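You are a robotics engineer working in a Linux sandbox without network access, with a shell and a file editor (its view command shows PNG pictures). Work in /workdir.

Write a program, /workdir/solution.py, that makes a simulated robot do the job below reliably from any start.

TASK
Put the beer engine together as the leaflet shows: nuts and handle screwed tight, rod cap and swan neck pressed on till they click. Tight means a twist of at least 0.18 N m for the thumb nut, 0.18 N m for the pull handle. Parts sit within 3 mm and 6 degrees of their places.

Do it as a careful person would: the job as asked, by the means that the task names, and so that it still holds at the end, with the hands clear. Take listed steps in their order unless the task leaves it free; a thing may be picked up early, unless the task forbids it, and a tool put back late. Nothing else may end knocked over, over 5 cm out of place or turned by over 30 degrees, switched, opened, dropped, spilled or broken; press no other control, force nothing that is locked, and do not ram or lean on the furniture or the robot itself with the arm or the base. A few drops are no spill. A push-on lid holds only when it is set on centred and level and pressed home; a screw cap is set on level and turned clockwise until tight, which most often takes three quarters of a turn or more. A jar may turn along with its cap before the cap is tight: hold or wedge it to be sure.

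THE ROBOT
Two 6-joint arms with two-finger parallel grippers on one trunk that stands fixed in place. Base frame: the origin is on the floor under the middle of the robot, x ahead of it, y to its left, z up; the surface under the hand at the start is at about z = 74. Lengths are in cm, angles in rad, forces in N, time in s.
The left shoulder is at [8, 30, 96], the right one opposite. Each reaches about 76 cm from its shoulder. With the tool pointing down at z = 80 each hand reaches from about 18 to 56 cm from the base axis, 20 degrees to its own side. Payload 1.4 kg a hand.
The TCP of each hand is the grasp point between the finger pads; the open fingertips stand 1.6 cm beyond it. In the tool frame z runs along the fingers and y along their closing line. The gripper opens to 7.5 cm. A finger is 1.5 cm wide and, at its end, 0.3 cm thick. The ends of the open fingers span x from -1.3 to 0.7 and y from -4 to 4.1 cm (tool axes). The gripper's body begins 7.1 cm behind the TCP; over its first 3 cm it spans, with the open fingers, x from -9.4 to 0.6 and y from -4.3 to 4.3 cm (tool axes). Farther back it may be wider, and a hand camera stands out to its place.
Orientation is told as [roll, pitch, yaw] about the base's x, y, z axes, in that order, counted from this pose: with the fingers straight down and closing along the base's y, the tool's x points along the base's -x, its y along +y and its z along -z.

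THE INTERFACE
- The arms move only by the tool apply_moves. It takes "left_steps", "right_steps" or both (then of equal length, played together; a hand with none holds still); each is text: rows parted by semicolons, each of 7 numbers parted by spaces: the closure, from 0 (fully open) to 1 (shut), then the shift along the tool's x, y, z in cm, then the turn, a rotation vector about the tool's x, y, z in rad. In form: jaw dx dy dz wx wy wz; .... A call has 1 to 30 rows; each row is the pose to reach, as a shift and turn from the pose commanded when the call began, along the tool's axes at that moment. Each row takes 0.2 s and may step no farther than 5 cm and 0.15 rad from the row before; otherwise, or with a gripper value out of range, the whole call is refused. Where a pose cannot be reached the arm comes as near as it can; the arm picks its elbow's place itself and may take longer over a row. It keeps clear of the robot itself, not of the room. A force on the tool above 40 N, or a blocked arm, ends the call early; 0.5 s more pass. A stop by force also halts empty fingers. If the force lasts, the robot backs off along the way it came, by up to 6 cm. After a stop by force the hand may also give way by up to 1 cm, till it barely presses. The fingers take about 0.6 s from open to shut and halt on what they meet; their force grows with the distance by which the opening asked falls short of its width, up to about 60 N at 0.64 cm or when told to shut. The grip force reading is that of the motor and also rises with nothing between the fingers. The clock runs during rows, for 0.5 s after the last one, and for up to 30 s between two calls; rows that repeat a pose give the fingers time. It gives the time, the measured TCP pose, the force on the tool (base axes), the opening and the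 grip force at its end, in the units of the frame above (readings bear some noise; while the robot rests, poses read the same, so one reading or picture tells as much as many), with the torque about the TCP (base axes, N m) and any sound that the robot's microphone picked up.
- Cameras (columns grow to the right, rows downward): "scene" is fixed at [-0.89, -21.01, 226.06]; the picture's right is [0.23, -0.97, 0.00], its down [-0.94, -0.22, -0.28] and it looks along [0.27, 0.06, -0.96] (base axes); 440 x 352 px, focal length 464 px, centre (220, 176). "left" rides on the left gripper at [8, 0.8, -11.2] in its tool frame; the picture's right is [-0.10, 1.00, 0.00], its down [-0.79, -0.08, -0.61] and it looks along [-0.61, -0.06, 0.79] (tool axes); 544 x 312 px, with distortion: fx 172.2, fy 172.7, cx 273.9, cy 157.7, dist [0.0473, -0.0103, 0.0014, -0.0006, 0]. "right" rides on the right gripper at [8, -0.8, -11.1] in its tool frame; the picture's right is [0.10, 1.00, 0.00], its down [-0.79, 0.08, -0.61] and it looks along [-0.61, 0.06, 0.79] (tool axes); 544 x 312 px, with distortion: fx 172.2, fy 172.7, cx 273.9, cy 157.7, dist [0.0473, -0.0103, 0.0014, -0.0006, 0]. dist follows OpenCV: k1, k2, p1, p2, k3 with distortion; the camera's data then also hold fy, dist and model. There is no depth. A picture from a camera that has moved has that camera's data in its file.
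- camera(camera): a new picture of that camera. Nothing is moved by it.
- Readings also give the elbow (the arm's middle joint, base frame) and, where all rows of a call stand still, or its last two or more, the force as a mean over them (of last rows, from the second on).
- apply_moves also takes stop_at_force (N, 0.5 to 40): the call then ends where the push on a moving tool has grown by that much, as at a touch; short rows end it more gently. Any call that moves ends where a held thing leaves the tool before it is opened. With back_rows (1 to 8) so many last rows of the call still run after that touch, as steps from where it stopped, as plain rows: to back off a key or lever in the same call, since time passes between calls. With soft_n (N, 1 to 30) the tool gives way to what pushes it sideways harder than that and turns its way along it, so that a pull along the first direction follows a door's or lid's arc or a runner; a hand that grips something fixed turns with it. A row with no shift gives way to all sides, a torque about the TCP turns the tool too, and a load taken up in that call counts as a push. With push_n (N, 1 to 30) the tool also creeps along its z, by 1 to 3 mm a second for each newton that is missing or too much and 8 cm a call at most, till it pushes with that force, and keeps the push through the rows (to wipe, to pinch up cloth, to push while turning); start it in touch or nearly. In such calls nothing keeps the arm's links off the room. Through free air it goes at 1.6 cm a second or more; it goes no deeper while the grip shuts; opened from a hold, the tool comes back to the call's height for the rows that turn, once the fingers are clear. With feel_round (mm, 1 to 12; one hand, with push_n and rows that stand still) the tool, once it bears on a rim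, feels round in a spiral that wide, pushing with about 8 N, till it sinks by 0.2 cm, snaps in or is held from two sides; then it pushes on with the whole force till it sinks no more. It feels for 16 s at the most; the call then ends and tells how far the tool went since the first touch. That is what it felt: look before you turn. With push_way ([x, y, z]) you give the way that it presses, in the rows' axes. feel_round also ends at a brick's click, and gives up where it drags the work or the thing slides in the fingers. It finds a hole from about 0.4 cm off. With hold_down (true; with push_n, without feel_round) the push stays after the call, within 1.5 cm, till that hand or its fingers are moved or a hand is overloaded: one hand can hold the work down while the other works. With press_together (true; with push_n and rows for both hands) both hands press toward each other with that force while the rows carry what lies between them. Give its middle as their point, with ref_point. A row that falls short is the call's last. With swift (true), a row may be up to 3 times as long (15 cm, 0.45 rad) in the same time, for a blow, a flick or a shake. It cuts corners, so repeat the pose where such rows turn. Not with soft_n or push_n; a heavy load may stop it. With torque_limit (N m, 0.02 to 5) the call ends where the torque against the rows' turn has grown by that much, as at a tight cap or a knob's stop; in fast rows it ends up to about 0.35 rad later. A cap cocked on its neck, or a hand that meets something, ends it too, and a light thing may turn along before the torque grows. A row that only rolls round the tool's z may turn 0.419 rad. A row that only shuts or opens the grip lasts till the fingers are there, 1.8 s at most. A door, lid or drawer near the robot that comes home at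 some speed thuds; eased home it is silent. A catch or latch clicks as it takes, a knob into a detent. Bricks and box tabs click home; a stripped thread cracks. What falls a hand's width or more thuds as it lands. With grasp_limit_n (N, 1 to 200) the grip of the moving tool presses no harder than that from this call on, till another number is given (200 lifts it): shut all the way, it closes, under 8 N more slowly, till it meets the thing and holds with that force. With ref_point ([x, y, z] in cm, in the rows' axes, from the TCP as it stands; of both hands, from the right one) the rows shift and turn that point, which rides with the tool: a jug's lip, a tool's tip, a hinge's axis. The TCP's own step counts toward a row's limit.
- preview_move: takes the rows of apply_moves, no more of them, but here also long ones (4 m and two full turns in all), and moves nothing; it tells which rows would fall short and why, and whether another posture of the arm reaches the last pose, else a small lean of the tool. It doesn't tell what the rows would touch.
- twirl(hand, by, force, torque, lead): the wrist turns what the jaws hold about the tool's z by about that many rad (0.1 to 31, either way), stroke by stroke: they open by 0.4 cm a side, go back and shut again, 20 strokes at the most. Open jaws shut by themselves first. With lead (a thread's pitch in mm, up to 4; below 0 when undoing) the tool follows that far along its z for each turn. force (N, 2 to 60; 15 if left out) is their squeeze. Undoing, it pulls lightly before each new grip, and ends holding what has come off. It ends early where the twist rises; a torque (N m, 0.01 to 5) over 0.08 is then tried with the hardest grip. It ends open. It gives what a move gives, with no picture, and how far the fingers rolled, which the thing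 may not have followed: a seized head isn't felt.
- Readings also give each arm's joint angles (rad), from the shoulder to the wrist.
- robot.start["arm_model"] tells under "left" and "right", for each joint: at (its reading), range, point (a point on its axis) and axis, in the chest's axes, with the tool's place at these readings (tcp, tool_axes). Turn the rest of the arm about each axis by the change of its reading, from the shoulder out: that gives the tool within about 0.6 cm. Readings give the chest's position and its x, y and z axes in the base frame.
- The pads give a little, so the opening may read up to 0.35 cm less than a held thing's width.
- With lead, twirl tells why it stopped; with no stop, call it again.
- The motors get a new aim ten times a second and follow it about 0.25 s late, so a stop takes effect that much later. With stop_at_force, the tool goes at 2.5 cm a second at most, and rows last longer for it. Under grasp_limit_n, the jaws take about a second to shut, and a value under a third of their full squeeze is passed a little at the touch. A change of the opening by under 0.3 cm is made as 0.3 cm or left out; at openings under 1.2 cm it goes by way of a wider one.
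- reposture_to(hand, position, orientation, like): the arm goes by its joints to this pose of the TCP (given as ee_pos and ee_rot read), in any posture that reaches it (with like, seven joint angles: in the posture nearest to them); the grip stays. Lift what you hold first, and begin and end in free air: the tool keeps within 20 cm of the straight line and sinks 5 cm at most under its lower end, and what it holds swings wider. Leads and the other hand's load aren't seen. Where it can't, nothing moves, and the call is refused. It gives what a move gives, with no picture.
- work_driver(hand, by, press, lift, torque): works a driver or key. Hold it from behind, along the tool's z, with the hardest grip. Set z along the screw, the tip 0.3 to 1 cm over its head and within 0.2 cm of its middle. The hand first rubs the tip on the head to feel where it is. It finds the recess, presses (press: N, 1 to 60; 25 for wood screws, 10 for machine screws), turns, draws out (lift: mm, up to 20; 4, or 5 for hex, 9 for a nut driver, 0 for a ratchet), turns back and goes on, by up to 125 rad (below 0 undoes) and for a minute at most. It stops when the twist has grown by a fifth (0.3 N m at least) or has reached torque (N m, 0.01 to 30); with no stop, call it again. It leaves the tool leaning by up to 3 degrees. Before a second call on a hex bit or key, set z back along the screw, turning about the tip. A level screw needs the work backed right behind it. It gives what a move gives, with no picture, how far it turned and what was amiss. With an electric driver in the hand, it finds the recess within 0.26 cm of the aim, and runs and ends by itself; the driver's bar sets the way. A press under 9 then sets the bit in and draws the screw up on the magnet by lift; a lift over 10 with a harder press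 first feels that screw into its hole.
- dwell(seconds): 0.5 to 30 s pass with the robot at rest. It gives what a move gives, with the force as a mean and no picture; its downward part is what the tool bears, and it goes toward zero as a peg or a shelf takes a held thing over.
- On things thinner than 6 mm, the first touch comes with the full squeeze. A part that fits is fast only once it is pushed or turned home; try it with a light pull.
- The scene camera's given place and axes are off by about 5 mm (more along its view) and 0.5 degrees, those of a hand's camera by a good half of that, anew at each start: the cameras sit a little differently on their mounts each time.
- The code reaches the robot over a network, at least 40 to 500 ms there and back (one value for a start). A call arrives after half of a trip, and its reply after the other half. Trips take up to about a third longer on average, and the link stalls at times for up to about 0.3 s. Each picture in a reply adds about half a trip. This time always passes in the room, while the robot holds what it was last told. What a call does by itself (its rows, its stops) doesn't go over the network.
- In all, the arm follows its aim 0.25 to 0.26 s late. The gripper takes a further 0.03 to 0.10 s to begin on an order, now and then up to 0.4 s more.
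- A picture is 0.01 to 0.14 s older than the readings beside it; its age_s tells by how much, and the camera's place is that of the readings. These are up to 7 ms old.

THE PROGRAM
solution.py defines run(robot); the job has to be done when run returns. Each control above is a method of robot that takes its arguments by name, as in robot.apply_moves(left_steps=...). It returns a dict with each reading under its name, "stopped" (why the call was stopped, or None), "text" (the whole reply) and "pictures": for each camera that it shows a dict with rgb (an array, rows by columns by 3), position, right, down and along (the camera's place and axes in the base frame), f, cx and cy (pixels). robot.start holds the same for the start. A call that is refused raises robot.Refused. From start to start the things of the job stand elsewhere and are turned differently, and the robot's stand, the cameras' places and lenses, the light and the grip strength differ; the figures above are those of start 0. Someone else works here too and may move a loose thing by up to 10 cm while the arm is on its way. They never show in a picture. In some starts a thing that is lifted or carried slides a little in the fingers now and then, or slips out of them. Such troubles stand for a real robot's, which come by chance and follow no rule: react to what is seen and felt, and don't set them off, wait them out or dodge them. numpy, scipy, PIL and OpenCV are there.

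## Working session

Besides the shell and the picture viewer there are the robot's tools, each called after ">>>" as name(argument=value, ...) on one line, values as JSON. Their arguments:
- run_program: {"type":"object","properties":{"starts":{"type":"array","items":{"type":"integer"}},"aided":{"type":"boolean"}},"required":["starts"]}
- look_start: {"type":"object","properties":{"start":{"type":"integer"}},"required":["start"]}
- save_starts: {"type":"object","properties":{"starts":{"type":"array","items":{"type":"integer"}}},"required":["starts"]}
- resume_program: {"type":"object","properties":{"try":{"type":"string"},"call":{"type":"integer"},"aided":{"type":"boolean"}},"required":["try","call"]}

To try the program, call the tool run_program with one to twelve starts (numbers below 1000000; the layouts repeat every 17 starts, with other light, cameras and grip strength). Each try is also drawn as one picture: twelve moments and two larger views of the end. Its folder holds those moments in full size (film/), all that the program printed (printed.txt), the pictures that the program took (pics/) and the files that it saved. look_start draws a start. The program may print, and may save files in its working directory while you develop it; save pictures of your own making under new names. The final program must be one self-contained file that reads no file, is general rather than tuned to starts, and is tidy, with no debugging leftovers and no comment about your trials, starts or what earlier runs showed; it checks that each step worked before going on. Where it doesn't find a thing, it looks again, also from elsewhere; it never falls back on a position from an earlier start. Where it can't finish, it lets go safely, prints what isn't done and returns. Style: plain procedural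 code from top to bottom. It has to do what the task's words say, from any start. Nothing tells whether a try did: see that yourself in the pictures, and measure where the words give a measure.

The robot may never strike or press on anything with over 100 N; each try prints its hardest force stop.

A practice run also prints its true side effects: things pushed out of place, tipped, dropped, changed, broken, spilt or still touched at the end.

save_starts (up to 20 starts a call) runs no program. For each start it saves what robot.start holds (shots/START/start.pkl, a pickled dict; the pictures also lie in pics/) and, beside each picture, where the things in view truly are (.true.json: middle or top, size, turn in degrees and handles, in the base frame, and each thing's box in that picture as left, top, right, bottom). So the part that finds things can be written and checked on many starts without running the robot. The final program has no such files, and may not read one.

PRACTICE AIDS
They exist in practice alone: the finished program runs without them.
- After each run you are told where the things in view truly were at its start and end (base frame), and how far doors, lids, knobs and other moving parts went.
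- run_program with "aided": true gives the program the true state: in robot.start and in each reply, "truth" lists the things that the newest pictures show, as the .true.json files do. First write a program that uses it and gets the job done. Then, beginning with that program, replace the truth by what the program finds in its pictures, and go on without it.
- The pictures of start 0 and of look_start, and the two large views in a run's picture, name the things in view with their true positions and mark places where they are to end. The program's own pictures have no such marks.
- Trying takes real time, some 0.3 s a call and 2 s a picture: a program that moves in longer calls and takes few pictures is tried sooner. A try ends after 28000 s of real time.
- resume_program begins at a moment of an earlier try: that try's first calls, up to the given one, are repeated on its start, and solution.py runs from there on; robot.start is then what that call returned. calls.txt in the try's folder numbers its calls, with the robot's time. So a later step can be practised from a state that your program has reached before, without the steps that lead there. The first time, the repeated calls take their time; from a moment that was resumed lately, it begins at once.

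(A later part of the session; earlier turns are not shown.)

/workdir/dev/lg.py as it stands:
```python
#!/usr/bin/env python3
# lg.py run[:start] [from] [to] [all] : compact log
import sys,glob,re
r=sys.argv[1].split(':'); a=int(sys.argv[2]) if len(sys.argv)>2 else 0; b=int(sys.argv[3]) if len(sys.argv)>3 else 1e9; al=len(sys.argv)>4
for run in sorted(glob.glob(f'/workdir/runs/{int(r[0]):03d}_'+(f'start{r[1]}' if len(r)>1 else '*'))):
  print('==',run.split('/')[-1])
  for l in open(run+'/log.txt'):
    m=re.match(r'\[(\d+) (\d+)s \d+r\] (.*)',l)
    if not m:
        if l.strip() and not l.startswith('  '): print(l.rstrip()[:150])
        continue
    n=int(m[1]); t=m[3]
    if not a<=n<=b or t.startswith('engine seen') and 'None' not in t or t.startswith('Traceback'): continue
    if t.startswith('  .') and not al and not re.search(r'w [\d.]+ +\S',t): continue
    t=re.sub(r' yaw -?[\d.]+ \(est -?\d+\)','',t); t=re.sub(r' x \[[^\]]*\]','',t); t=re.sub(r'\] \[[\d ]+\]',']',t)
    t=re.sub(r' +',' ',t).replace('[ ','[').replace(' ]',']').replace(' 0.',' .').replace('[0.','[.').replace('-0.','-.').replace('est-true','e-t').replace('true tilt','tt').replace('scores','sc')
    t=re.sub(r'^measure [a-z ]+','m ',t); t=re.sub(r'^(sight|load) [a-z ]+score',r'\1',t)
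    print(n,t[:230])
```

```bash
cd /workdir && (python3 dev/lg.py 47:19 723 745; python3 dev/lg.py 47:20 1022 1095;  python3 dev/lg.py 47:24 78 116; python3 dev/lg.py 47:17 944 1000 ) | grep -v " sight\| own\|CHECK\|calibrated" | cut -c1-150
```

```text
== 047_start19
723 STEP 11 drip catcher (372, 168)
723 PLAN drip catcher left score 1.06 final True width 5.6 tilt 40 az -90 G [.66 . 2.85]
733 load .61 [67] e-t [.16 -.16 .01] tt 1 z [76.2, 78.3]
734 PRINT drip catcher: no clear way for the left arm
735 load .65 [67] e-t [-.2 -.24 -.03] tt 1 z [76.2, 78.3]
735 PRINT drip catcher: no clear way for the left arm
736 load .66 [67] e-t [-.21 -.24 -.03] tt 1 z [76.2, 78.3]
== 047_start20
1022 STEP 13 pump clip (479, 206)
1022 PLAN pump clip right score .21 final False width .34 tilt 0 az -0 G [2. -3.02 5.4]
1023  . r 21 at [46.29 -22.64 15.99] F [1 -1 0] w 1.86 stops so far: 1, the hardest at 43 N
1025  . r 4 at [46.17 -22.7 8.99] F [-1 0 1] w 1.86 stops so far: 1, the hardest at 43 N
1027  . r 4 at [46.19 -22.71 6.16] F [-1 -1 0] w 1.86 stops so far: 1, the hardest at 43 N
1029  . r 4 at [46.15 -22.61 5.36] F [0 -2 2] w 1.86 stops so far: 1, the hardest at 43 N
1030  . r 1 {'grasp_limit_n': 40} at [46.14 -22.53 5.27] F [0 0 1] w .35 stops so far: 1, the hardest at 43 N
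1031  . r 3 at [46.13 -22.53 7.56] F [0 -1 -1] w .35 stops so far: 1, the hardest at 43 N
1032 load .44 [193] e-t [.12 .43 -.08] tt 1 z [76.2, 84.7]
1033  . r 9 at [33.83 -27.91 7.36] F [2 0 -1] w .35 stops so far: 1, the hardest at 43 N
1034  . r 1 at [33.85 -27.81 5.9] F [0 -1 0] w .35 stops so far: 1, the hardest at 43 N
1035  . r 2 at [33.81 -27.89 5.46] F [-3 0 2] w .35 stops so far: 1, the hardest at 43 N
1036  . r 1 at [33.82 -27.84 5.38] F [-2 0 -1] w 1.54 stops so far: 1, the hardest at 43 N
1037  . r 4 at [33.93 -27.81 8.94] F [0 0 -3] w 1.54 stops so far: 1, the hardest at 43 N
1037 PLAN pump clip left score .41 final True width .34 tilt 70 az -86 G [-2.33 -3.02 6.35]
1038  . r 16 at [47.15 -36.21 31.92] F [1 0 0] w 1.54 stops so far: 1, the hardest at 43 N
1039  . l 27 at [26.02 -26.38 14.47] F [-2 2 0] w 1.7 stops so far: 1, the hardest at 43 N
1041  . l 3 at [25.95 -26.34 7.46] F [-2 2 1] w 1.7 stops so far: 1, the hardest at 43 N
1043  . l 3 at [28.63 -26.85 6.63] F [-3 4 3] w 1.7 stops so far: 1, the hardest at 43 N
1045  . l 3 at [29.2 -26.91 6.38] F [-2 3 1] w 1.7 stops so far: 1, the hardest at 43 N
1046  . l 1 {'grasp_limit_n': 40} at [29.24 -26.92 6.27] F [0 0 -1] w .32 stops so far: 1, the hardest at 43 N
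1047  . l 3 at [29.15 -26.87 8.45] F [-1 0 -2] w .32 stops so far: 1, the hardest at 43 N
1048 load .47 [130] e-t [.25 .76 .11] tt 1 z [76.0, 84.6]
1048 PRINT pump clip: no clear way for the left arm
1049 load .47 [130] e-t [.27 1.06 .79] tt 1 z [76.0, 84.6]
1049 PRINT pump clip: no clear way for the left arm
1050 load .48 [130] e-t [.27 1.05 .78] tt 1 z [76.0, 84.6]
1051  . l 9 at [5.44 -24.88 7.86] F [1 -1 -2] w .32 stops so far: 1, the hardest at 43 N
1052  . l 1 at [5.31 -24.92 6.58] F [-1 0 1] w .32 stops so far: 1, the hardest at 43 N
1053  . l 1 at [5.39 -25.06 6.6] F [0 -1 -1] w .32 stops so far: 1, the hardest at 43 N
1054  . l 2 at [5.55 -25.02 6.42] F [-3 0 1] w .32 stops so far: 1, the hardest at 43 N
1055  . l 1 at [5.5 -25.03 6.39] F [-2 0 2] w 1.54 stops so far: 1, the hardest at 43 N
1056  . l 4 at [2.29 -24.56 7.66] F [-4 0 1] w 1.54 stops so far: 1, the hardest at 43 N
1057  . l 25 at [3.63 -21.5 7.21] F [3 -2 -1] w 7.51 stops so far: 1, the hardest at 43 N
1059  . l 24 at [5.33 -16.88 8.63] F [-3 1 0] w 7.51 stops so far: 1, the hardest at 43 N
1061  . l 18 at [5.63 -21.07 10.08] F [-4 3 -1] w 7.51 stops so far: 1, the hardest at 43 N
1062  . l 18 at [7.52 -17.27 10.74] F [-2 1 -1] w 7.51 stops so far: 1, the hardest at 43 N
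1063 rank 3 pump clip [38.7 -.9 78.2] tilt 0 yaw -101 merit .43 sure True err [-.1 .5 -.] tt 0 yaw -100.0 [.43 .42 .42 .25 .24 .22 .17]
1063 PLAN pump clip right score .26 final True width .34 tilt 70 az 86 G [2.33 -3.02 6.35]
1064  . l 14 at [-30.93 -36.04 32.] F [1 -1 -2] w 7.51 stops so far: 1, the hardest at 43 N
1065  . r 22 at [14.41 -26.8 14.69] F [0 0 1] w 1.84 stops so far: 1, the hardest at 43 N
1067  . r 3 at [14.4 -26.64 7.73] F [-1 0 3] w 1.84 stops so far: 1, the hardest at 43 N
1069  . r 4 at [11.66 -26.37 6.66] F [-2 -2 2] w 1.84 stops so far: 1, the hardest at 43 N
1071  . r 3 at [11.08 -25.92 6.42] F [-3 0 0] w 1.84 stops so far: 1, the hardest at 43 N
1072  . r 1 at [10.94 -26.11 6.4] F [2 1 -3] w 1.84 stops so far: 1, the hardest at 43 N
1073  . r 1 {'grasp_limit_n': 40} at [10.97 -26.08 6.38] F [0 0 0] w .35 stops so far: 1, the hardest at 43 N
1074  . r 3 at [10.92 -26.17 8.71] F [1 0 -2] w .35 stops so far: 1, the hardest at 43 N
1075 load .51 [135] e-t [-.01 .57 .02] tt 1 z [76.3, 84.7]
1075 PRINT pump clip: no clear way for the right arm
1076 load .51 [135] e-t [.07 .57 .15] tt 1 z [76.3, 84.7]
1076 PRINT pump clip: no clear way for the right arm
1077 load .52 [136] e-t [.07 .59 .15] tt 1 z [76.3, 84.7]
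1078  . r 11 at [-12.67 -23.95 8.5] F [-5 -4 0] w .35 stops so far: 1, the hardest at 43 N
1079  . r 2 at [-12.68 -24.03 7.05] F [0 -2 0] w .35 stops so far: 1, the hardest at 43 N
1080  . r 1 at [-12.67 -24.03 6.94] F [-4 -3 1] w .35 stops so far: 1, the hardest at 43 N
1081  . r 3 at [-12.89 -23.98 6.81] F [-1 -2 3] w .35 stops so far: 1, the hardest at 43 N
1082  . r 1 at [-12.86 -24. 6.58] F [-3 -3 0] w 1.54 stops so far: 1, the hardest at 43 N
1083  . r 4 at [-10.14 -22.34 7.78] F [8 6 -3] w 1.54 stops so far: 1, the hardest at 43 N
1084  . r 24 at [47.22 -36.19 32.12] F [2 0 1] w 1.54 stops so far: 1, the hardest at 43 N
1085  . l 9 at [-20.28 -21.63 7.14] F [-3 1 -1] w 7.51 stops so far: 1, the hardest at 43 N
1087  . l 13 at [-12.9 -17.26 9.77] F [-3 1 0] w 7.51 stops so far: 1, the hardest at 43 N
1089  . l 19 at [-21.42 -27.88 26.18] F [-4 0 -2] w 7.51 stops so far: 1, the hardest at 43 N
1090  . l 19 at [-20.04 -17.42 8.58] F [-4 -1 1] w 7.51 stops so far: 1, the hardest at 43 N
1091 rank 3 pump clip [39. 24.1 78.1] tilt 0 yaw -61 merit .40 sure True err [. .7 -.1] tt 0 yaw -60.0 [.4 .4 .39 .17 .17 .15 .15]
1091 PLAN pump clip left score .20 final True width 6.86 tilt 60 az -0 G [-. -2.75 4.39]
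1092  . l 27 at [-13.7 -27.51 13.11] F [0 -1 0] w 7.51 stops so far: 1, the hardest at 43 N
1094  . l 3 at [-13.58 -27.31 6.37] F [0 -1 1] w 7.51 stops so far: 1, the hardest at 43 N
== 047_start24
78 STEP 0 sealing ring (330, 103)
78 PLAN sealing ring right score .17 final True width .53 tilt 56 az -32 G [-.95 2.63 1.51]
88 load .46 [87] e-t [.4 .51 .01] tt 2 z [79.2, 79.9]
88 PRINT sealing ring: no clear way for the right arm
89 load .47 [87] e-t [.47 .61 -.14] tt 2 z [79.2, 79.9]
89 PRINT sealing ring: no clear way for the right arm
90 load .46 [87] e-t [.47 .61 -.14] tt 2 z [79.2, 79.9]
103 rank 3 sealing ring [44.9 -10.2 74.2] tilt 0 yaw 75 merit .58 sure True err [.3 .4 .] tt 0 yaw -63.0 [.58 .57 .57 .57 .57 .57 .56]
103 PLAN sealing ring left score .12 final True width .53 tilt 42 az -52 G [-.82 2.63 1.67]
115 load .44 [93] e-t [.4 .34 .1] tt 1 z [76.2, 76.8]
116  . l 17 at [-20.91 -14.31 20.38] F [0 0 0] w .0 stopped in row 11 (left hand): the held thing left the tool; the commanded pose is now the measure
116 PRINT sealing ring: the left arm stopped in row 11 (left hand): the held thing left the tool; the commanded pose is now the measured one
== 047_start17
944 m [8.57 -2.29 14.81] z[.5 -57.3] yaw-9.0 sc [.48 .43 .32 .37] e-t [-.11 -.19 .11] tt 90 z [87.7, 89.7] 
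944 PRINT pivot pin: the pivot pin does not find its way in
946 load .55 [59] e-t [-.09 .06 .16] tt 90 z [87.5, 89.5]
959 rank 3 pivot pin [39.2 -23.9 74.8] tilt 90 yaw 60 merit .29 sure True err [.1 .1 .1] tt 85 yaw -29.0 [.29 .28 .28 .27 .27 .2 .16]
959 PLAN pivot pin right score .15 final False width 1.64 tilt 0 az -120 G [1.15 . 5.5]
969 load .46 [63] e-t [.24 .06 .06] tt 85 z [75.9, 78.1]
975 PLAN pivot pin left score .45 final True width 1.64 tilt 71 az -69 G [-1.11 . 6.1]
976 PRINT pivot pin: no clear way for the left arm
```

```bash
cd /workdir && wc -l src/*.py
```

```text
    85 src/00_head.py
   159 src/10_shapes.py
    36 src/20_arm.py
   174 src/30_vision.py
   169 src/40_models.py
   113 src/50_hand.py
   171 src/60_robot.py
   349 src/70_plan.py
   153 src/72_find.py
    85 src/75_calibrate.py
   159 src/78_survey.py
   197 src/80_handle.py
   139 src/85_seat.py
   202 src/86_finish.py
    41 src/88_steps.py
   135 src/90_main.py
  2367 total
```

```bash
cd /workdir && cat src/20_arm.py src/60_robot.py src/70_plan.py
```

```text
# ---------------------------------------------------------------- the arms' kinematics

SIDE = {"left": 1, "right": -1}
UPPER, FORE, WRIST, HAND, CRANK, ELBOW = 26.4, 25.226, 7.4, 16.62, 4.4, 0.24
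DOWN = np.diag([-1.0, 1, -1])
JOINT_AXES = (EZ, EY, EY, EY, -EX, EZ)


def joints(hand, T):
    """Joint angles for one or many tool poses, all counted as on the right arm; NaN out of reach."""
    x, y, z = T[..., :3, 0], T[..., :3, 1], T[..., :3, 2]
    wrist = T[..., :3, 3] - CRANK * x - HAND * z - (6, 30 * SIDE[hand], 96)
    swing = np.arctan2(wrist[..., 1], wrist[..., 0])
    outward = np.stack([np.cos(swing), np.sin(swing), 0 * swing], -1)
    dip = np.arctan2(np.sum(z * outward, -1), z[..., 2]) % (2 * np.pi)
    lean = np.arcsin(np.clip(np.sum(z * np.cross(EZ, outward), -1), -1, 1))
    far, high = length(wrist[..., :2]) - 2 - WRIST * np.sin(dip), wrist[..., 2] - WRIST * np.cos(dip)
    cos = (far ** 2 + high ** 2 - UPPER ** 2 - FORE ** 2) / (2 * UPPER * FORE)
    bend = np.arccos(np.where(np.abs(cos) <= 1, cos, np.nan))
    lift = np.arctan2(far, high) - np.arctan2(FORE * np.sin(bend), UPPER + FORE * cos)
    below = outward * np.cos(dip)[..., None] - np.multiply.outer(np.sin(dip), EZ)
    roll = np.arctan2(-np.sum(y * below, -1), np.sum(x * below, -1))
    return np.stack([swing, lift, bend + ELBOW, dip - lift - bend - ELBOW, lean, roll], -1)


def links(hand, q):
    """The frames after each joint, and last the tool's, for one or many sets of joint angles."""
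    forearm = FORE * np.array([-np.sin(ELBOW), 0, np.cos(ELBOW)])
    offsets = [(6, 30 * SIDE[hand], 96), (2, 0, 0), (0, 0, UPPER), forearm, (0, 0, WRIST), (0, 0, 0)]
    frames, T = [], np.eye(4)
    for offset, axis, angle in zip(offsets, JOINT_AXES, np.moveaxis(q, -1, 0)):
        T = T @ pose(offset) @ spin(axis, angle)
        frames.append(T)
    return frames + [T @ shift(CRANK, 0, HAND)]


# ---------------------------------------------------------------- the robot

STIFFNESS = np.array([350, 330, 300, 12, 12, 12])
world = SimpleNamespace()


class Trouble(Exception):
    """A step did not go as planned."""


# The numerical searches raise the other two where they are left with nothing to choose from.
MISHAPS = (Trouble, ValueError, IndexError)


def new_arm(side, start):
    """An arm's record. Its true joints are the read ones plus offsets, and its true base is the stand."""
    read = read_pose(start, side)
    told = inverse(read) @ prepare(start["pictures"][side]).T
    return SimpleNamespace(side=side, read=read, home=read, aim=read, lag=np.zeros(6), jaw=0.0, width=OPEN, load=None,
                           synced=9, bearing=0, way_back=None, told=told, mount=told, offsets=np.zeros(6),
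                           base=np.eye(4), stand=np.eye(4), balls=hand_balls(told))


def read_pose(reply, side):
    return pose(reply[side + "_ee_pos"], Rotation.from_euler("xyz", reply[side + "_ee_rot"]).as_matrix() @ DOWN)


def other(arm):
    return world.arms[arm.side == "left"]


def angles(arm, T):
    """The true joint angles that put the tool at true poses."""
    return joints(arm.side, inverse(arm.stand) @ T)


def tool_at(arm, q):
    return arm.stand @ links(arm.side, q)[-1]


def now(arm):
    """The true pose of the tool."""
    return tool_at(arm, joints(arm.side, arm.read) + arm.offsets)


def slack(arm, q):
    """How far true joint angles are from the ends of their ranges; negative out of reach."""
    q = q - arm.offsets
    return np.nan_to_num(np.minimum(q - LOWEST, HIGHEST - q).min(-1), nan=-1)


def miss(A, B):
    """The shift and turn, in base axes, that take the pose A to B."""
    return np.r_[B[:3, 3] - A[:3, 3], Rotation.from_matrix(B[:3, :3] @ A[:3, :3].T).as_rotvec()]


def call(name, **arguments):
    try:
        reply = getattr(world.robot, name)(**arguments)
    except world.robot.Refused as refusal:
        raise Trouble(f"the robot refused: {refusal}")
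    for sound in re.findall("snap|click|pop", reply.get("text", "").partition("heard:")[2]):
        world.clicked = sound != "pop"
    for arm in world.arms:
        if arm.side + "_ee_pos" in reply:
            arm.read, arm.width = read_pose(reply, arm.side), reply[arm.side + "_width"]
            arm.force, arm.torque = np.array(reply[arm.side + "_force"]), np.array(reply[arm.side + "_torque"])
    return reply


def play_rows(arm, aims, jaws=None, **options):
    """Runs the commanded pose through the aims, and the jaws through their closures if given; gives the last reply."""
    chain = np.concatenate([arm.aim[None], aims])
    steps = untwist(inverse(chain[:-1]) @ chain[1:])
    counts = np.maximum(length(steps[:, :3]) / 4.9, length(steps[:, 3:]) / 0.147).astype(int) + 1
    aims = np.concatenate([between(A, B, np.arange(1, n + 1) / n) for A, B, n in zip(chain, chain[1:], counts)])
    jaws = np.repeat(np.broadcast_to(arm.jaw if jaws is None else jaws, len(counts)), counts)
    for batch in np.array_split(np.arange(len(aims)), (len(aims) + 29) // 30):
        rows = np.column_stack([jaws[batch], untwist(inverse(arm.aim) @ aims[batch])])
        text = "; ".join(" ".join(f"{v:.5f}" for v in row) for row in rows)
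        reply = call("apply_moves", **{arm.side + "_steps": text}, **options)
        arm.aim, arm.jaw = aims[batch[-1]], jaws[batch[-1]]
        if reply["stopped"] or "out of reach" in reply["text"]:
            arm.aim, arm.lag, arm.synced = arm.read, np.zeros(6), 0
            if reply["stopped"] and not ("torque_limit" in options and "torque" in reply["stopped"]):
                raise Trouble(f"the {arm.side} arm {reply['stopped']}")
            break
    return reply


def wind_up(arm, q, force):
    """How far the soft joints must be told beyond their angles to give a force at the tool."""
    frames = links(arm.side, q)
    axes = np.stack([frame[:, :3, :3] @ axis for frame, axis in zip(frames, JOINT_AXES)], 1)
    levers = (frames[-1][:, None, :3, 3] - np.stack([frame[:, :3, 3] for frame in frames[:-1]], 1)) / 100
    return np.sum(axes * np.cross(levers, np.reshape(force, (-1, 1, 3))), -1) / STIFFNESS


def softness(arm, way):
    """How far the joints let the tool fall short for each newton that it pushes along the way."""
    q = angles(arm, now(arm))[None]
    return (tool_at(arm, q + wind_up(arm, q, way)) - tool_at(arm, q))[0, :3, 3] @ way


def send(arm, poses, force=(0, 0, 0), **options):
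    """Runs the tool through true poses, a row for each, bearing on what it touches with the force."""
    q = angles(arm, np.reshape(poses, (-1, 4, 4))) - arm.offsets
    if np.isnan(q).any():
        raise Trouble(f"the {arm.side} arm cannot reach")
    q += wind_up(arm, q, force + (arm.load.kind.weight if arm.load else 0) * EZ)
    arm.bearing = length(np.reshape(force, (-1, 3))[-1])
    aims = links(arm.side, q)[-1]
    return play_rows(arm, pose(aims[:, :3, 3] + arm.lag[:3], turn(arm.lag[3:]) @ aims[:, :3, :3]), **options)


def resync(arm):
    """With the tool at rest in free air, learns anew where the robot was told to go after a stop."""
    if arm.synced < 4:
        arm.synced += 1
        arm.aim = between(arm.aim, arm.read, 1 / arm.synced)


def straight(A, B, step):
    """Poses on the straight way from A to B, at most the step apart."""
    way = miss(A, B)
    n = int(max(length(way[:3]), 15 * length(way[3:])) / step) + 1
    return between(A, B, np.arange(1, n + 1) / n)


def glide(arm, T, step=1.5, **options):
    return send(arm, straight(now(arm), T, step), **options)


def learn_lag(arm, T, gain):
    """Notes by how much the tool came to rest off the pose, to make up for it in the moves that follow."""
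    most = np.repeat([1.2, 0.04], 3)
    arm.lag = np.clip(arm.lag + gain * miss(now(arm), T), -most, most)


def settle(arm, T, within=0.06, rounds=2):
    """Takes up the joints' friction and sag until the readings put the tool at the pose."""
    for _ in range(rounds):
        error = miss(now(arm), T)
        if length(error[:3]) < within and length(error[3:]) < within / 8:
            break
        learn_lag(arm, T, 0.7)
        send(arm, T)


def set_jaws(arm, width, **options):
    arm.jaw = float(np.clip(1 - width / OPEN, 0, 1))
    return play_rows(arm, arm.aim[None], **options)


def arm_body(arm, T=None):
    """The solids of a hand and of its arm, with the tool at T or where it stands."""
    T = now(arm) if T is None else T
    limbs = [s for c, r in zip(*limb_balls(arm, angles(arm, T))) for s in disc(r, -0.8 * r, 0.8 * r, BLACK, pose(c))]
    return [(shape([], unseen=hand_solids(arm.width, arm.mount)), T), (shape([], unseen=limbs), np.eye(4))]


def look(arm, picture=None):
    """A new picture of the hand's camera, at its calibrated place."""
    view = prepare(picture or call("camera", camera=arm.side)["pictures"][arm.side])
    arm.read = view.read = view.T @ inverse(arm.told)
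    view.arm, view.tool = arm, now(arm)
    view.T = view.tool @ arm.mount
    view.hands = arm_body(arm)[:1] + arm_body(other(arm))
    return view


# ---------------------------------------------------------------- planning moves

ROOM = shape([], unseen=box(-40, 160, -160, 160, TABLE - 40, TABLE, WOOD) + box(-30, 17.2, -46, 46, TABLE, 90.5, BLACK)
             + box(-30, 9.2, -17.2, 17.2, 88, 140, BLACK))


def scenery(*without):
    """The (shape, pose) pairs of everything on the table but the given things and what the hands hold."""
    skipped = [id(thing) for thing in without + tuple(arm.load for arm in world.arms)]
    return [(BASE, world.engine)] + [(thing.shape, thing.T) for thing in world.things if id(thing) not in skipped]


def keep_out(arm, T=None):
    """The room round an arm that the robot does not let the other arm enter."""
    body = gather(arm_body(arm, T))
    body.size += 2.2
    return [(body, np.eye(4))]


def obstacles(*without, arm=None):
    """What a move has to keep clear of; with an arm given, the other arm counts too."""
    return gather([(ROOM, np.eye(4))] + scenery(*without) + (keep_out(other(arm)) if arm else []))


def part_balls(body):
    """Balls, as x, y, z and radius, that cover a part."""
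    thin = body.flanks[body.flanks[:, 6] < 1]
    rims = np.vstack([outline(body, eye)[0] for eye in 1e3 * np.eye(3)[:2]])
    rims = rims[np.unique(np.round(rims / 0.9), axis=0, return_index=True)[1]]
    return np.vstack([np.column_stack([rims, np.full(len(rims), 0.1)]), thin[::3][:, [0, 1, 2, 6]]])


def clearance(arm, q, width, body, load=None, most=2.5):
    """How far the arm stays from the solids at each set of true joint angles."""
    tool = tool_at(arm, q)
    least = gaps(body, carry(tool, jaw_balls(arm, width)), arm.balls[:, 3], most)
    least = np.minimum(least, gaps(body, *limb_balls(arm, q), most))
    if load:
        balls = part_balls(load.shape)
        least = np.minimum(least, gaps(body, carry(tool @ load.in_hand, balls[:, :3]), balls[:, 3], most))
    return least


def ease(arm, T, width, body, wanted=0.6):
    """From 0 to 1, how well the tool can stand at each of the poses."""
    q = angles(arm, T)
    free = slack(arm, q)
    good, out = np.flatnonzero(free > 0.02), np.zeros(len(T))
    if len(good):
        gap = clearance(arm, q[good], np.broadcast_to(width, len(T))[good], body, most=wanted)
        out[good] = np.sqrt(np.minimum(free[good] / 0.25, 1) * np.clip((gap - 0.08) / (wanted - 0.08), 0, 1))
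    return out


def pace(A, B):
    """The way between poses, with turns counted as the distance that the hand's body goes."""
    way = untwist(inverse(A) @ B)
    return np.maximum(length(way[..., :3]), 25 * length(way[..., 3:]))


def way_points(arm, start, goal):
    """Joint angles of the start, the goal, and poses that a way between them might pass."""
    poses = [start, goal]
    for end in (start, goal):
        inward = unit((arm.home[:3, 3] - (20, 0, 0) - end[:3, 3]) * (1, 1, 0))
        poses += [pose(up * EZ + back * inward) @ end for up in (0, 4, 9, 16, 24) for back in (0, 6, 14) if up + back]
        poses += [end @ shift(z=-back) for back in (3, 7, 13)]
    chance = np.random.default_rng(1)
    for middle in between(start, goal, chance.uniform(0, 1, 40)):
        place = middle[:3, 3] + chance.uniform((-18, -12, 2), (2, 12, 28))
        poses.append(pose(place, turn(chance.normal(0, 0.2, 3)) @ middle[:3, :3]))
    return angles(arm, np.array(poses + [arm.home]))


def route(arm, goal, width, caution=0.2):
    """Tool poses, one for each row, along a way to the goal that keeps clear; None if there is none.

    The gap that is kept grows by the caution for each centimetre away from the start and the goal.
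    """
    body, q = obstacles(arm=arm), way_points(arm, now(arm), goal)
    if slack(arm, q[1]) < 0 or clearance(arm, q[1:2], width, gather(keep_out(other(arm))))[0] < 1:
        return None
    q = np.vstack([q[:2], q[2:][slack(arm, q[2:]) > 0.03]])
    gap = clearance(arm, q, width, body, arm.load)
    ends = tool_at(arm, q[:2])

    def needed(T):
        away = [np.maximum(pace(T, end) - 3, 0) for end in ends]
        return np.min([np.minimum(min(gap[k], 1) - 0.15 + caution * away[k], 2) for k in (0, 1)], 0)

    q = q[gap >= needed(tool_at(arm, q))]
    poses = tool_at(arm, q)
    far = pace(np.repeat(poses, len(q), 0), np.tile(poses, (len(q), 1, 1))).reshape(len(q), -1)
    cost, legs = far + 6, {}
    while True:
        total, before = dijkstra(cost, indices=1, return_predecessors=True)
        if np.isinf(total[0]):
            return route(arm, goal, width, 0.06) if caution > 0.1 else None
        chain = [0]
        while chain[-1] != 1:
            chain.append(before[chain[-1]])
        for i, j in zip(chain, chain[1:]):
            if (i, j) not in legs:
                passed = np.linspace(q[i], q[j], int(far[i, j] / 0.9) + 3)
                legs[i, j] = tool_at(arm, passed), clearance(arm, passed, width, body, arm.load)
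                if np.any(legs[i, j][1] < needed(legs[i, j][0])):
                    cost[i, j] = cost[j, i] = np.inf
                    break
        else:
            return np.concatenate([paced(*legs[leg], arm.load) for leg in zip(chain, chain[1:])])


def paced(poses, gap, loaded):
    """Picks rows from closely spaced poses, the shorter the nearer they come to things."""
    step = np.clip(1.2 + 1.3 * gap[1:], 1.2, 3.2 if loaded else 4.4)
    time = np.r_[0, np.cumsum(pace(poses[:-1], poses[1:]) / step + 1e-6)]
    n = int(time[-1]) + 1
    return poses[np.unique(np.searchsorted(time, np.arange(1, n + 1) / n * time[-1] - 1e-9))]


def follow(arm, rows):
    """Runs along a route and comes to rest; tells whether the tool got to its end."""
    arm.lag = np.zeros(6)
    send(arm, [*rows, rows[-1]])
    resync(arm)
    return pace(now(arm), rows[-1]) < 3


def travel(arm, goal, width=None):
    """Takes the tool to a pose by a way that keeps clear, and sets the opening of an empty hand."""
    for _ in range(3):
        rows = route(arm, goal, arm.width if width is None else max(width, arm.width))
        if rows is not None:
            arm.jaw = arm.jaw if width is None else 1 - width / OPEN
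            if follow(arm, rows):
                return
        park(other(arm))
    raise Trouble(f"no clear way for the {arm.side} arm")


def park(arm):
    """Takes an arm out of the way, high at its own side; tells whether it is there."""
    goal = pose((26, 39 * SIDE[arm.side], 106), turn(0.4 * SIDE[arm.side] * EZ) @ turn(-0.45 * EY) @ DOWN)
    if pace(now(arm), goal) < 3:
        return True
    rows = route(arm, goal, arm.width)
    return rows is not None and follow(arm, rows)


# ---------------------------------------------------------------- planning grips

def narrow(score, check):
    """Lowers each positive score to what the check gives for its index."""
    alive = np.flatnonzero(score > 0)
    for first in range(0, len(alive), 2000):
        some = alive[first:first + 2000]
        score[some] = np.minimum(score[some], check(some))


def stands(arm, part, places, G, widths, rise, wider, thin=1, sweep=1, pressed=False):
    """For each place of the part and each grip, how well the hand can hold it there and bring it there.

    Rise is the shift by which the part leaves its place, the jaws open by wider to let go, and the sweep
    counts the spins through which the hand should be free to turn it clockwise. A part that is pressed on wants
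    a short lever on the weak wrist. Gives the scores, the tool poses, and the shifts by which the open hand
    backs off, each for the best spin of the part.
    """
    spins = part.kind.spins[::thin] if len(part.kind.spins) > 2 else part.kind.spins
    grid = (len(places), len(G), len(spins))
    tools = (places[:, None, None] @ spins @ G[:, None]).reshape(-1, 4, 4)
    place, grip, _ = np.unravel_index(np.arange(len(tools)), grid)
    shut, wide, around = widths[grip], np.minimum(widths[grip] + wider, OPEN), obstacles(part)
    corners = [(0, 0, 1.4), (-9, 4, -7), (-9, -4, -7), arm.mount[:3, 3], (0, 0, -16)]
    score = 1.0 * (carry(tools, corners)[..., 2].min(1) > TABLE)
    narrow(score, lambda i: ease(arm, tools[i], wide[i], around))
    score = np.minimum.accumulate([np.roll(score.reshape(grid), k, 2) for k in range(sweep)]).mean(0).ravel()
    for share in np.linspace(1, 0, int(length(rise) / 1.5) + 1, endpoint=False):
        narrow(score, lambda i: ease(arm, pose(share * rise) @ tools[i], shut[i], around))

    def backing(i, way):
        backed = pose(way[i]) @ tools[i]
        local = carry(inverse(places[place[i]]) @ backed, jaw_balls(arm, wide[i]))
        return ease(arm, backed, wide[i], around) * (gaps(part.shape, local, arm.balls[:, 3], 0.2) > 0.12)

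    backs = np.stack([-3.5 * tools[:, :3, 2], 3.5 * unit(EZ - 0.4 * tools[:, :3, 2])])
    ways = np.stack([score, 0.95 * score])
    for scores, back in zip(ways, backs):
        for share in (1, 0.25, 0.6):
            narrow(scores, lambda i: backing(i, share * back))
    roomy = 1.05 * ways.max(0)
    narrow(roomy, lambda i: roomy[i] * (0.95 + 0.05 * np.clip(slack(arm, angles(arm, tools[i])), 0, 1)))
    if pressed:
        narrow(roomy, lambda i: roomy[i] * (0.01 / np.abs(wind_up(arm, angles(arm, tools[i]), EZ)).max(1)) ** 2)
    best = roomy.reshape(grid).argmax(2) + grid[2] * np.arange(grid[0] * grid[1]).reshape(grid[:2])
    return roomy[best], tools[best], backs[ways.argmax(0)[best], best]


def seat_stands(arm, part, step, G, widths):
    """Like stands, for each way in which the part may lean as it comes to its seat."""
    seats = world.engine @ step.seat @ step.leans
    score, tools, backs = (np.concatenate(column) for column in zip(*(
        stands(arm, part, seat[None], G, widths, (step.entries[0] + 1.5) * way_out(step), step.wider, 1, step.sweep, step.pressed)
        for seat in seats)))
    askew = length(untwist((step.leans[:, None] @ part.kind.spins).reshape(-1, 4, 4))[:, 3:]).reshape(len(seats), -1)
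    return score * (1 - askew.min(1, keepdims=True) / (25 * DEG)), tools, backs


def way_out(step):
    return (world.engine @ step.seat)[:3, 2]


def free_spots(part):
    """Places on the table, left, middle and right, with the most room for putting a part down."""
    body, spots = gather(scenery(part)), []
    for y in (24, 0, -24):
        grid = np.array([(x, y + dy, TABLE + 1.5) for x in range(31, 50, 2) for dy in range(-12, 13, 2)])
        room = gaps(body, grid[:, None], 0, 12) - length(part.kind.span[:2]) / 2
        best = np.argmax(np.minimum(room, 5) - 0.08 * length(grid[:, :2] - (39, y)))
        if room[best] > 1:
            spots.append((*grid[best, :2], TABLE))
    return spots


def table_places(part):
    """The poses in which a part may be put down, and how steady each is."""
    kind, places, steady = part.kind, [], []
    for spot in free_spots(part):
        for number, rest in enumerate(kind.rests):
            upright = len(kind.spins) > 2 and abs(rest[2, 2]) > 0.99
            for yaw in ROUND[::72 if upright else 4]:
                places.append(pose(spot) @ yaw @ pose(-(rest @ pose(kind.middle))[:3, 3] * (1, 1, 0)) @ rest)
                steady.append(0.5 if number else 1)
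    if not places:
        raise Trouble(f"no room to put the {part.name} down")
    return np.array(places), np.array(steady)[:, None]


def plan_move(part, step):
    """The next move of a part toward its seat: straight there, or to a spot where it can be gripped anew."""
    options, values = [], {}
    for arm in world.arms:
        G, widths, worth = grips(part.kind, arm)
        for failed in part.failures:
            worth = worth * (1 - 0.6 * (failed.arm is arm) * np.exp(-(pace(G, failed.G) / 6) ** 2))
        take = [column[0] for column in stands(arm, part, part.T[None], G, widths, part.lift, 1.4)]
        outward = pose(1.5 * unit((part.T - arm.home)[:3, 3] + 24 * EX) * (1, 1, 0))
        take[0] *= np.where(slack(arm, angles(arm, outward @ pose(part.lift) @ take[1])) > 0, 1, 0.4)
        score, tools, backs = seat_stands(arm, part, step, G, widths)
        values[arm.side] = take, (score * worth).max(0), worth
        score = score * worth * take[0]
        best = np.unravel_index(score.argmax(), score.shape)
        options.append((score[best], arm, best[1], tools[best], backs[best], True))
    ideal = max(seated.max() for _, seated, _ in values.values())
    if max(option[0] for option in options) < 0.35 * ideal:
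        options += detours(part, values)
    score, arm, grip, tool, back, final = max(options, key=lambda option: option[0])
    if score <= 0:
        raise Trouble(f"no grip brings the {part.name} to its place")
    take, (G, widths, _) = values[arm.side][0], grips(part.kind, arm)
    return SimpleNamespace(arm=arm, grip=grip, width=widths[grip], take=take[1][grip], approach=take[2][grip],
                           place=tool @ inverse(G[grip]), G=G[grip], back=back, final=final, score=score)


def detours(part, values):
    """For each arm, the best move to a spot on the table from where one or two more moves reach the seat."""
    (places, steady), tables = table_places(part), []
    for arm in world.arms:
        (take, seated, worth), (G, widths, _) = values[arm.side], grips(part.kind, arm)
        chosen = np.unique([np.argsort(-score)[:90] for score in (take[0] * worth, seated)])
        chosen = np.union1d(chosen, np.random.default_rng(2).permutation(np.flatnonzero(worth > 0.5))[:60])
        score, tools, backs = stands(arm, part, places, G[chosen], widths[chosen], 2.5 * EZ, 1.2, 3)
        tables.append((arm, chosen, score * steady, tools, backs))
    onward = np.max([(score * values[arm.side][1][chosen]).max(1) for arm, chosen, score, _, _ in tables], 0)
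    further = [(score * (score * onward[:, None]).max(0) * values[arm.side][2][chosen]).max(1)
               for arm, chosen, score, _, _ in tables]
    onward, options = np.maximum(onward, 0.4 * np.max(further, 0)), []
    for arm, chosen, score, tools, backs in tables:
        take, _, worth = values[arm.side]
        total = 0.5 * score * onward[:, None] * np.sqrt(take[0] * worth)[chosen]
        best = np.unravel_index(total.argmax(), total.shape)
        options.append((total[best], arm, chosen[best[1]], tools[best], backs[best], False))
    return options


# ---------------------------------------------------------------- planning looks

def viewpoints(arm, focus, ranges, heights, body, rolls=(0,)):
    """Tool poses that keep clear and show the focus beside the fingers, and the camera's places in them."""
    around, up, far, aside, below, roll = (a.ravel() for a in np.meshgrid(
        np.arange(-120, 121, 12) * DEG, np.array(heights) * DEG, ranges, np.array([-40, -20, 0, 20, 40]) * DEG,
        np.array([12, 28]) * DEG, np.array(rolls) * DEG))
    eyes = focus - far[:, None] * np.stack([np.cos(around) * np.cos(up), np.sin(around) * np.cos(up), -np.sin(up)], 1)
    tools = spin(EZ, around + aside) @ spin(EY, up - below - 53 * DEG) @ pose(axes=DOWN) @ spin(EZ, roll)
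    tools[:, :3, 3] = eyes - tools[:, :3, :3] @ arm.mount[:3, 3]
    u, v, depth = carry(inverse(tools @ arm.mount), [focus])[:, 0].T
    q = angles(arm, tools)
    good = np.flatnonzero((np.abs(u) < 1.05 * depth) & (v > -0.65 * depth) & (v < -0.1 * depth) & (slack(arm, q) > 0.08))
    good = good[clearance(arm, q[good], OPEN, body, most=2.5) >= 2.4] if len(good) else good
    return tools[good], eyes[good]


def cover(view, *without):
    """The solids that may hide things in a view."""
    loads = [(arm.load.shape, now(arm) @ arm.load.in_hand) for arm in world.arms
             if arm.load and not any(arm.load is thing for thing in without)]
    body = gather(view.hands + loads + scenery(*without)[any(thing is BASE for thing in without):])
    return subset(body, body.colour != GLASS)


def landmark(view, *without):
    """The base and the parts that sit firm on it, as the solids that may hide them in a view and as one shape."""
    parts = [thing for thing in world.things if thing.placed and thing.name in FIRM and not any(thing is w for w in without)]
    return cover(view, BASE, *parts), merge([(BASE, np.eye(4))] + [(p.shape, inverse(world.engine) @ p.T) for p in parts])


def in_picture(arm, tools, points):
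    """For each tool pose, which of the points the hand's camera shows beside the fingers."""
    u, v, depth = np.moveaxis(carry(inverse(tools @ arm.mount), points), -1, 0)
    return (np.abs(u) < 1.4 * depth) & (v > -0.8 * depth) & (v < 0.05 * depth)


def post_watcher(arm, part, places, worker_poses):
    """Takes an arm to where its camera sees the foot of a part, at each of its places, from the working hand's side."""
    worker = other(arm)
    working = [solid for tool in worker_poses for solid in keep_out(worker, tool)] + [(part.shape, T) for T in places]
    edges = part.shape.edges[:, :3]
    foot = edges[(edges[:, 2] < edges[:, 2].min() + 2.6) | (length(edges[:, :2]) > 5)]
    points = carry(places, foot[::len(foot) // 40 + 1])
    focus = points.mean((0, 1))
    tools, eyes = viewpoints(arm, focus, (15, 19, 24, 30, 38), (8, 20, 33, 48),
                             gather([(obstacles(part), np.eye(4))] + working))
    eyes, index = np.unique(eyes.round(3), axis=0, return_inverse=True)
    worth = (0.1 + length(np.cross(unit(focus - eyes), unit(focus - (worker_poses[0] @ worker.mount)[:3, 3]))) ** 2)
    for spots, tool in zip(points, worker_poses):
        hiding = gather(scenery(part) + arm_body(worker, tool))
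        hiding = subset(hiding, hiding.colour != GLASS)
        worth *= np.array([0.1 + np.mean(first_hits(hiding, eye, spots).min(0) > 0.97) for eye in eyes]) ** 2
    worth = (worth / length(focus - eyes))[index.ravel()] * (1 - 0.002 * np.minimum(pace(tools, now(arm)), 100))
    worth *= in_picture(arm, tools, points.reshape(-1, 3)).mean(1) ** 2
    worth *= 0.05 + np.minimum(in_picture(arm, tools, carry(world.engine, BASE.edges[::20, :3])).mean(1), 0.6)
    for best in np.argsort(-worth)[:30:6]:
        rows = route(arm, tools[best], OPEN)
        if rows is not None:
            arm.jaw = 0.0
            if follow(arm, rows):
                return
    raise Trouble(f"no view of the {part.name} from the side")
```

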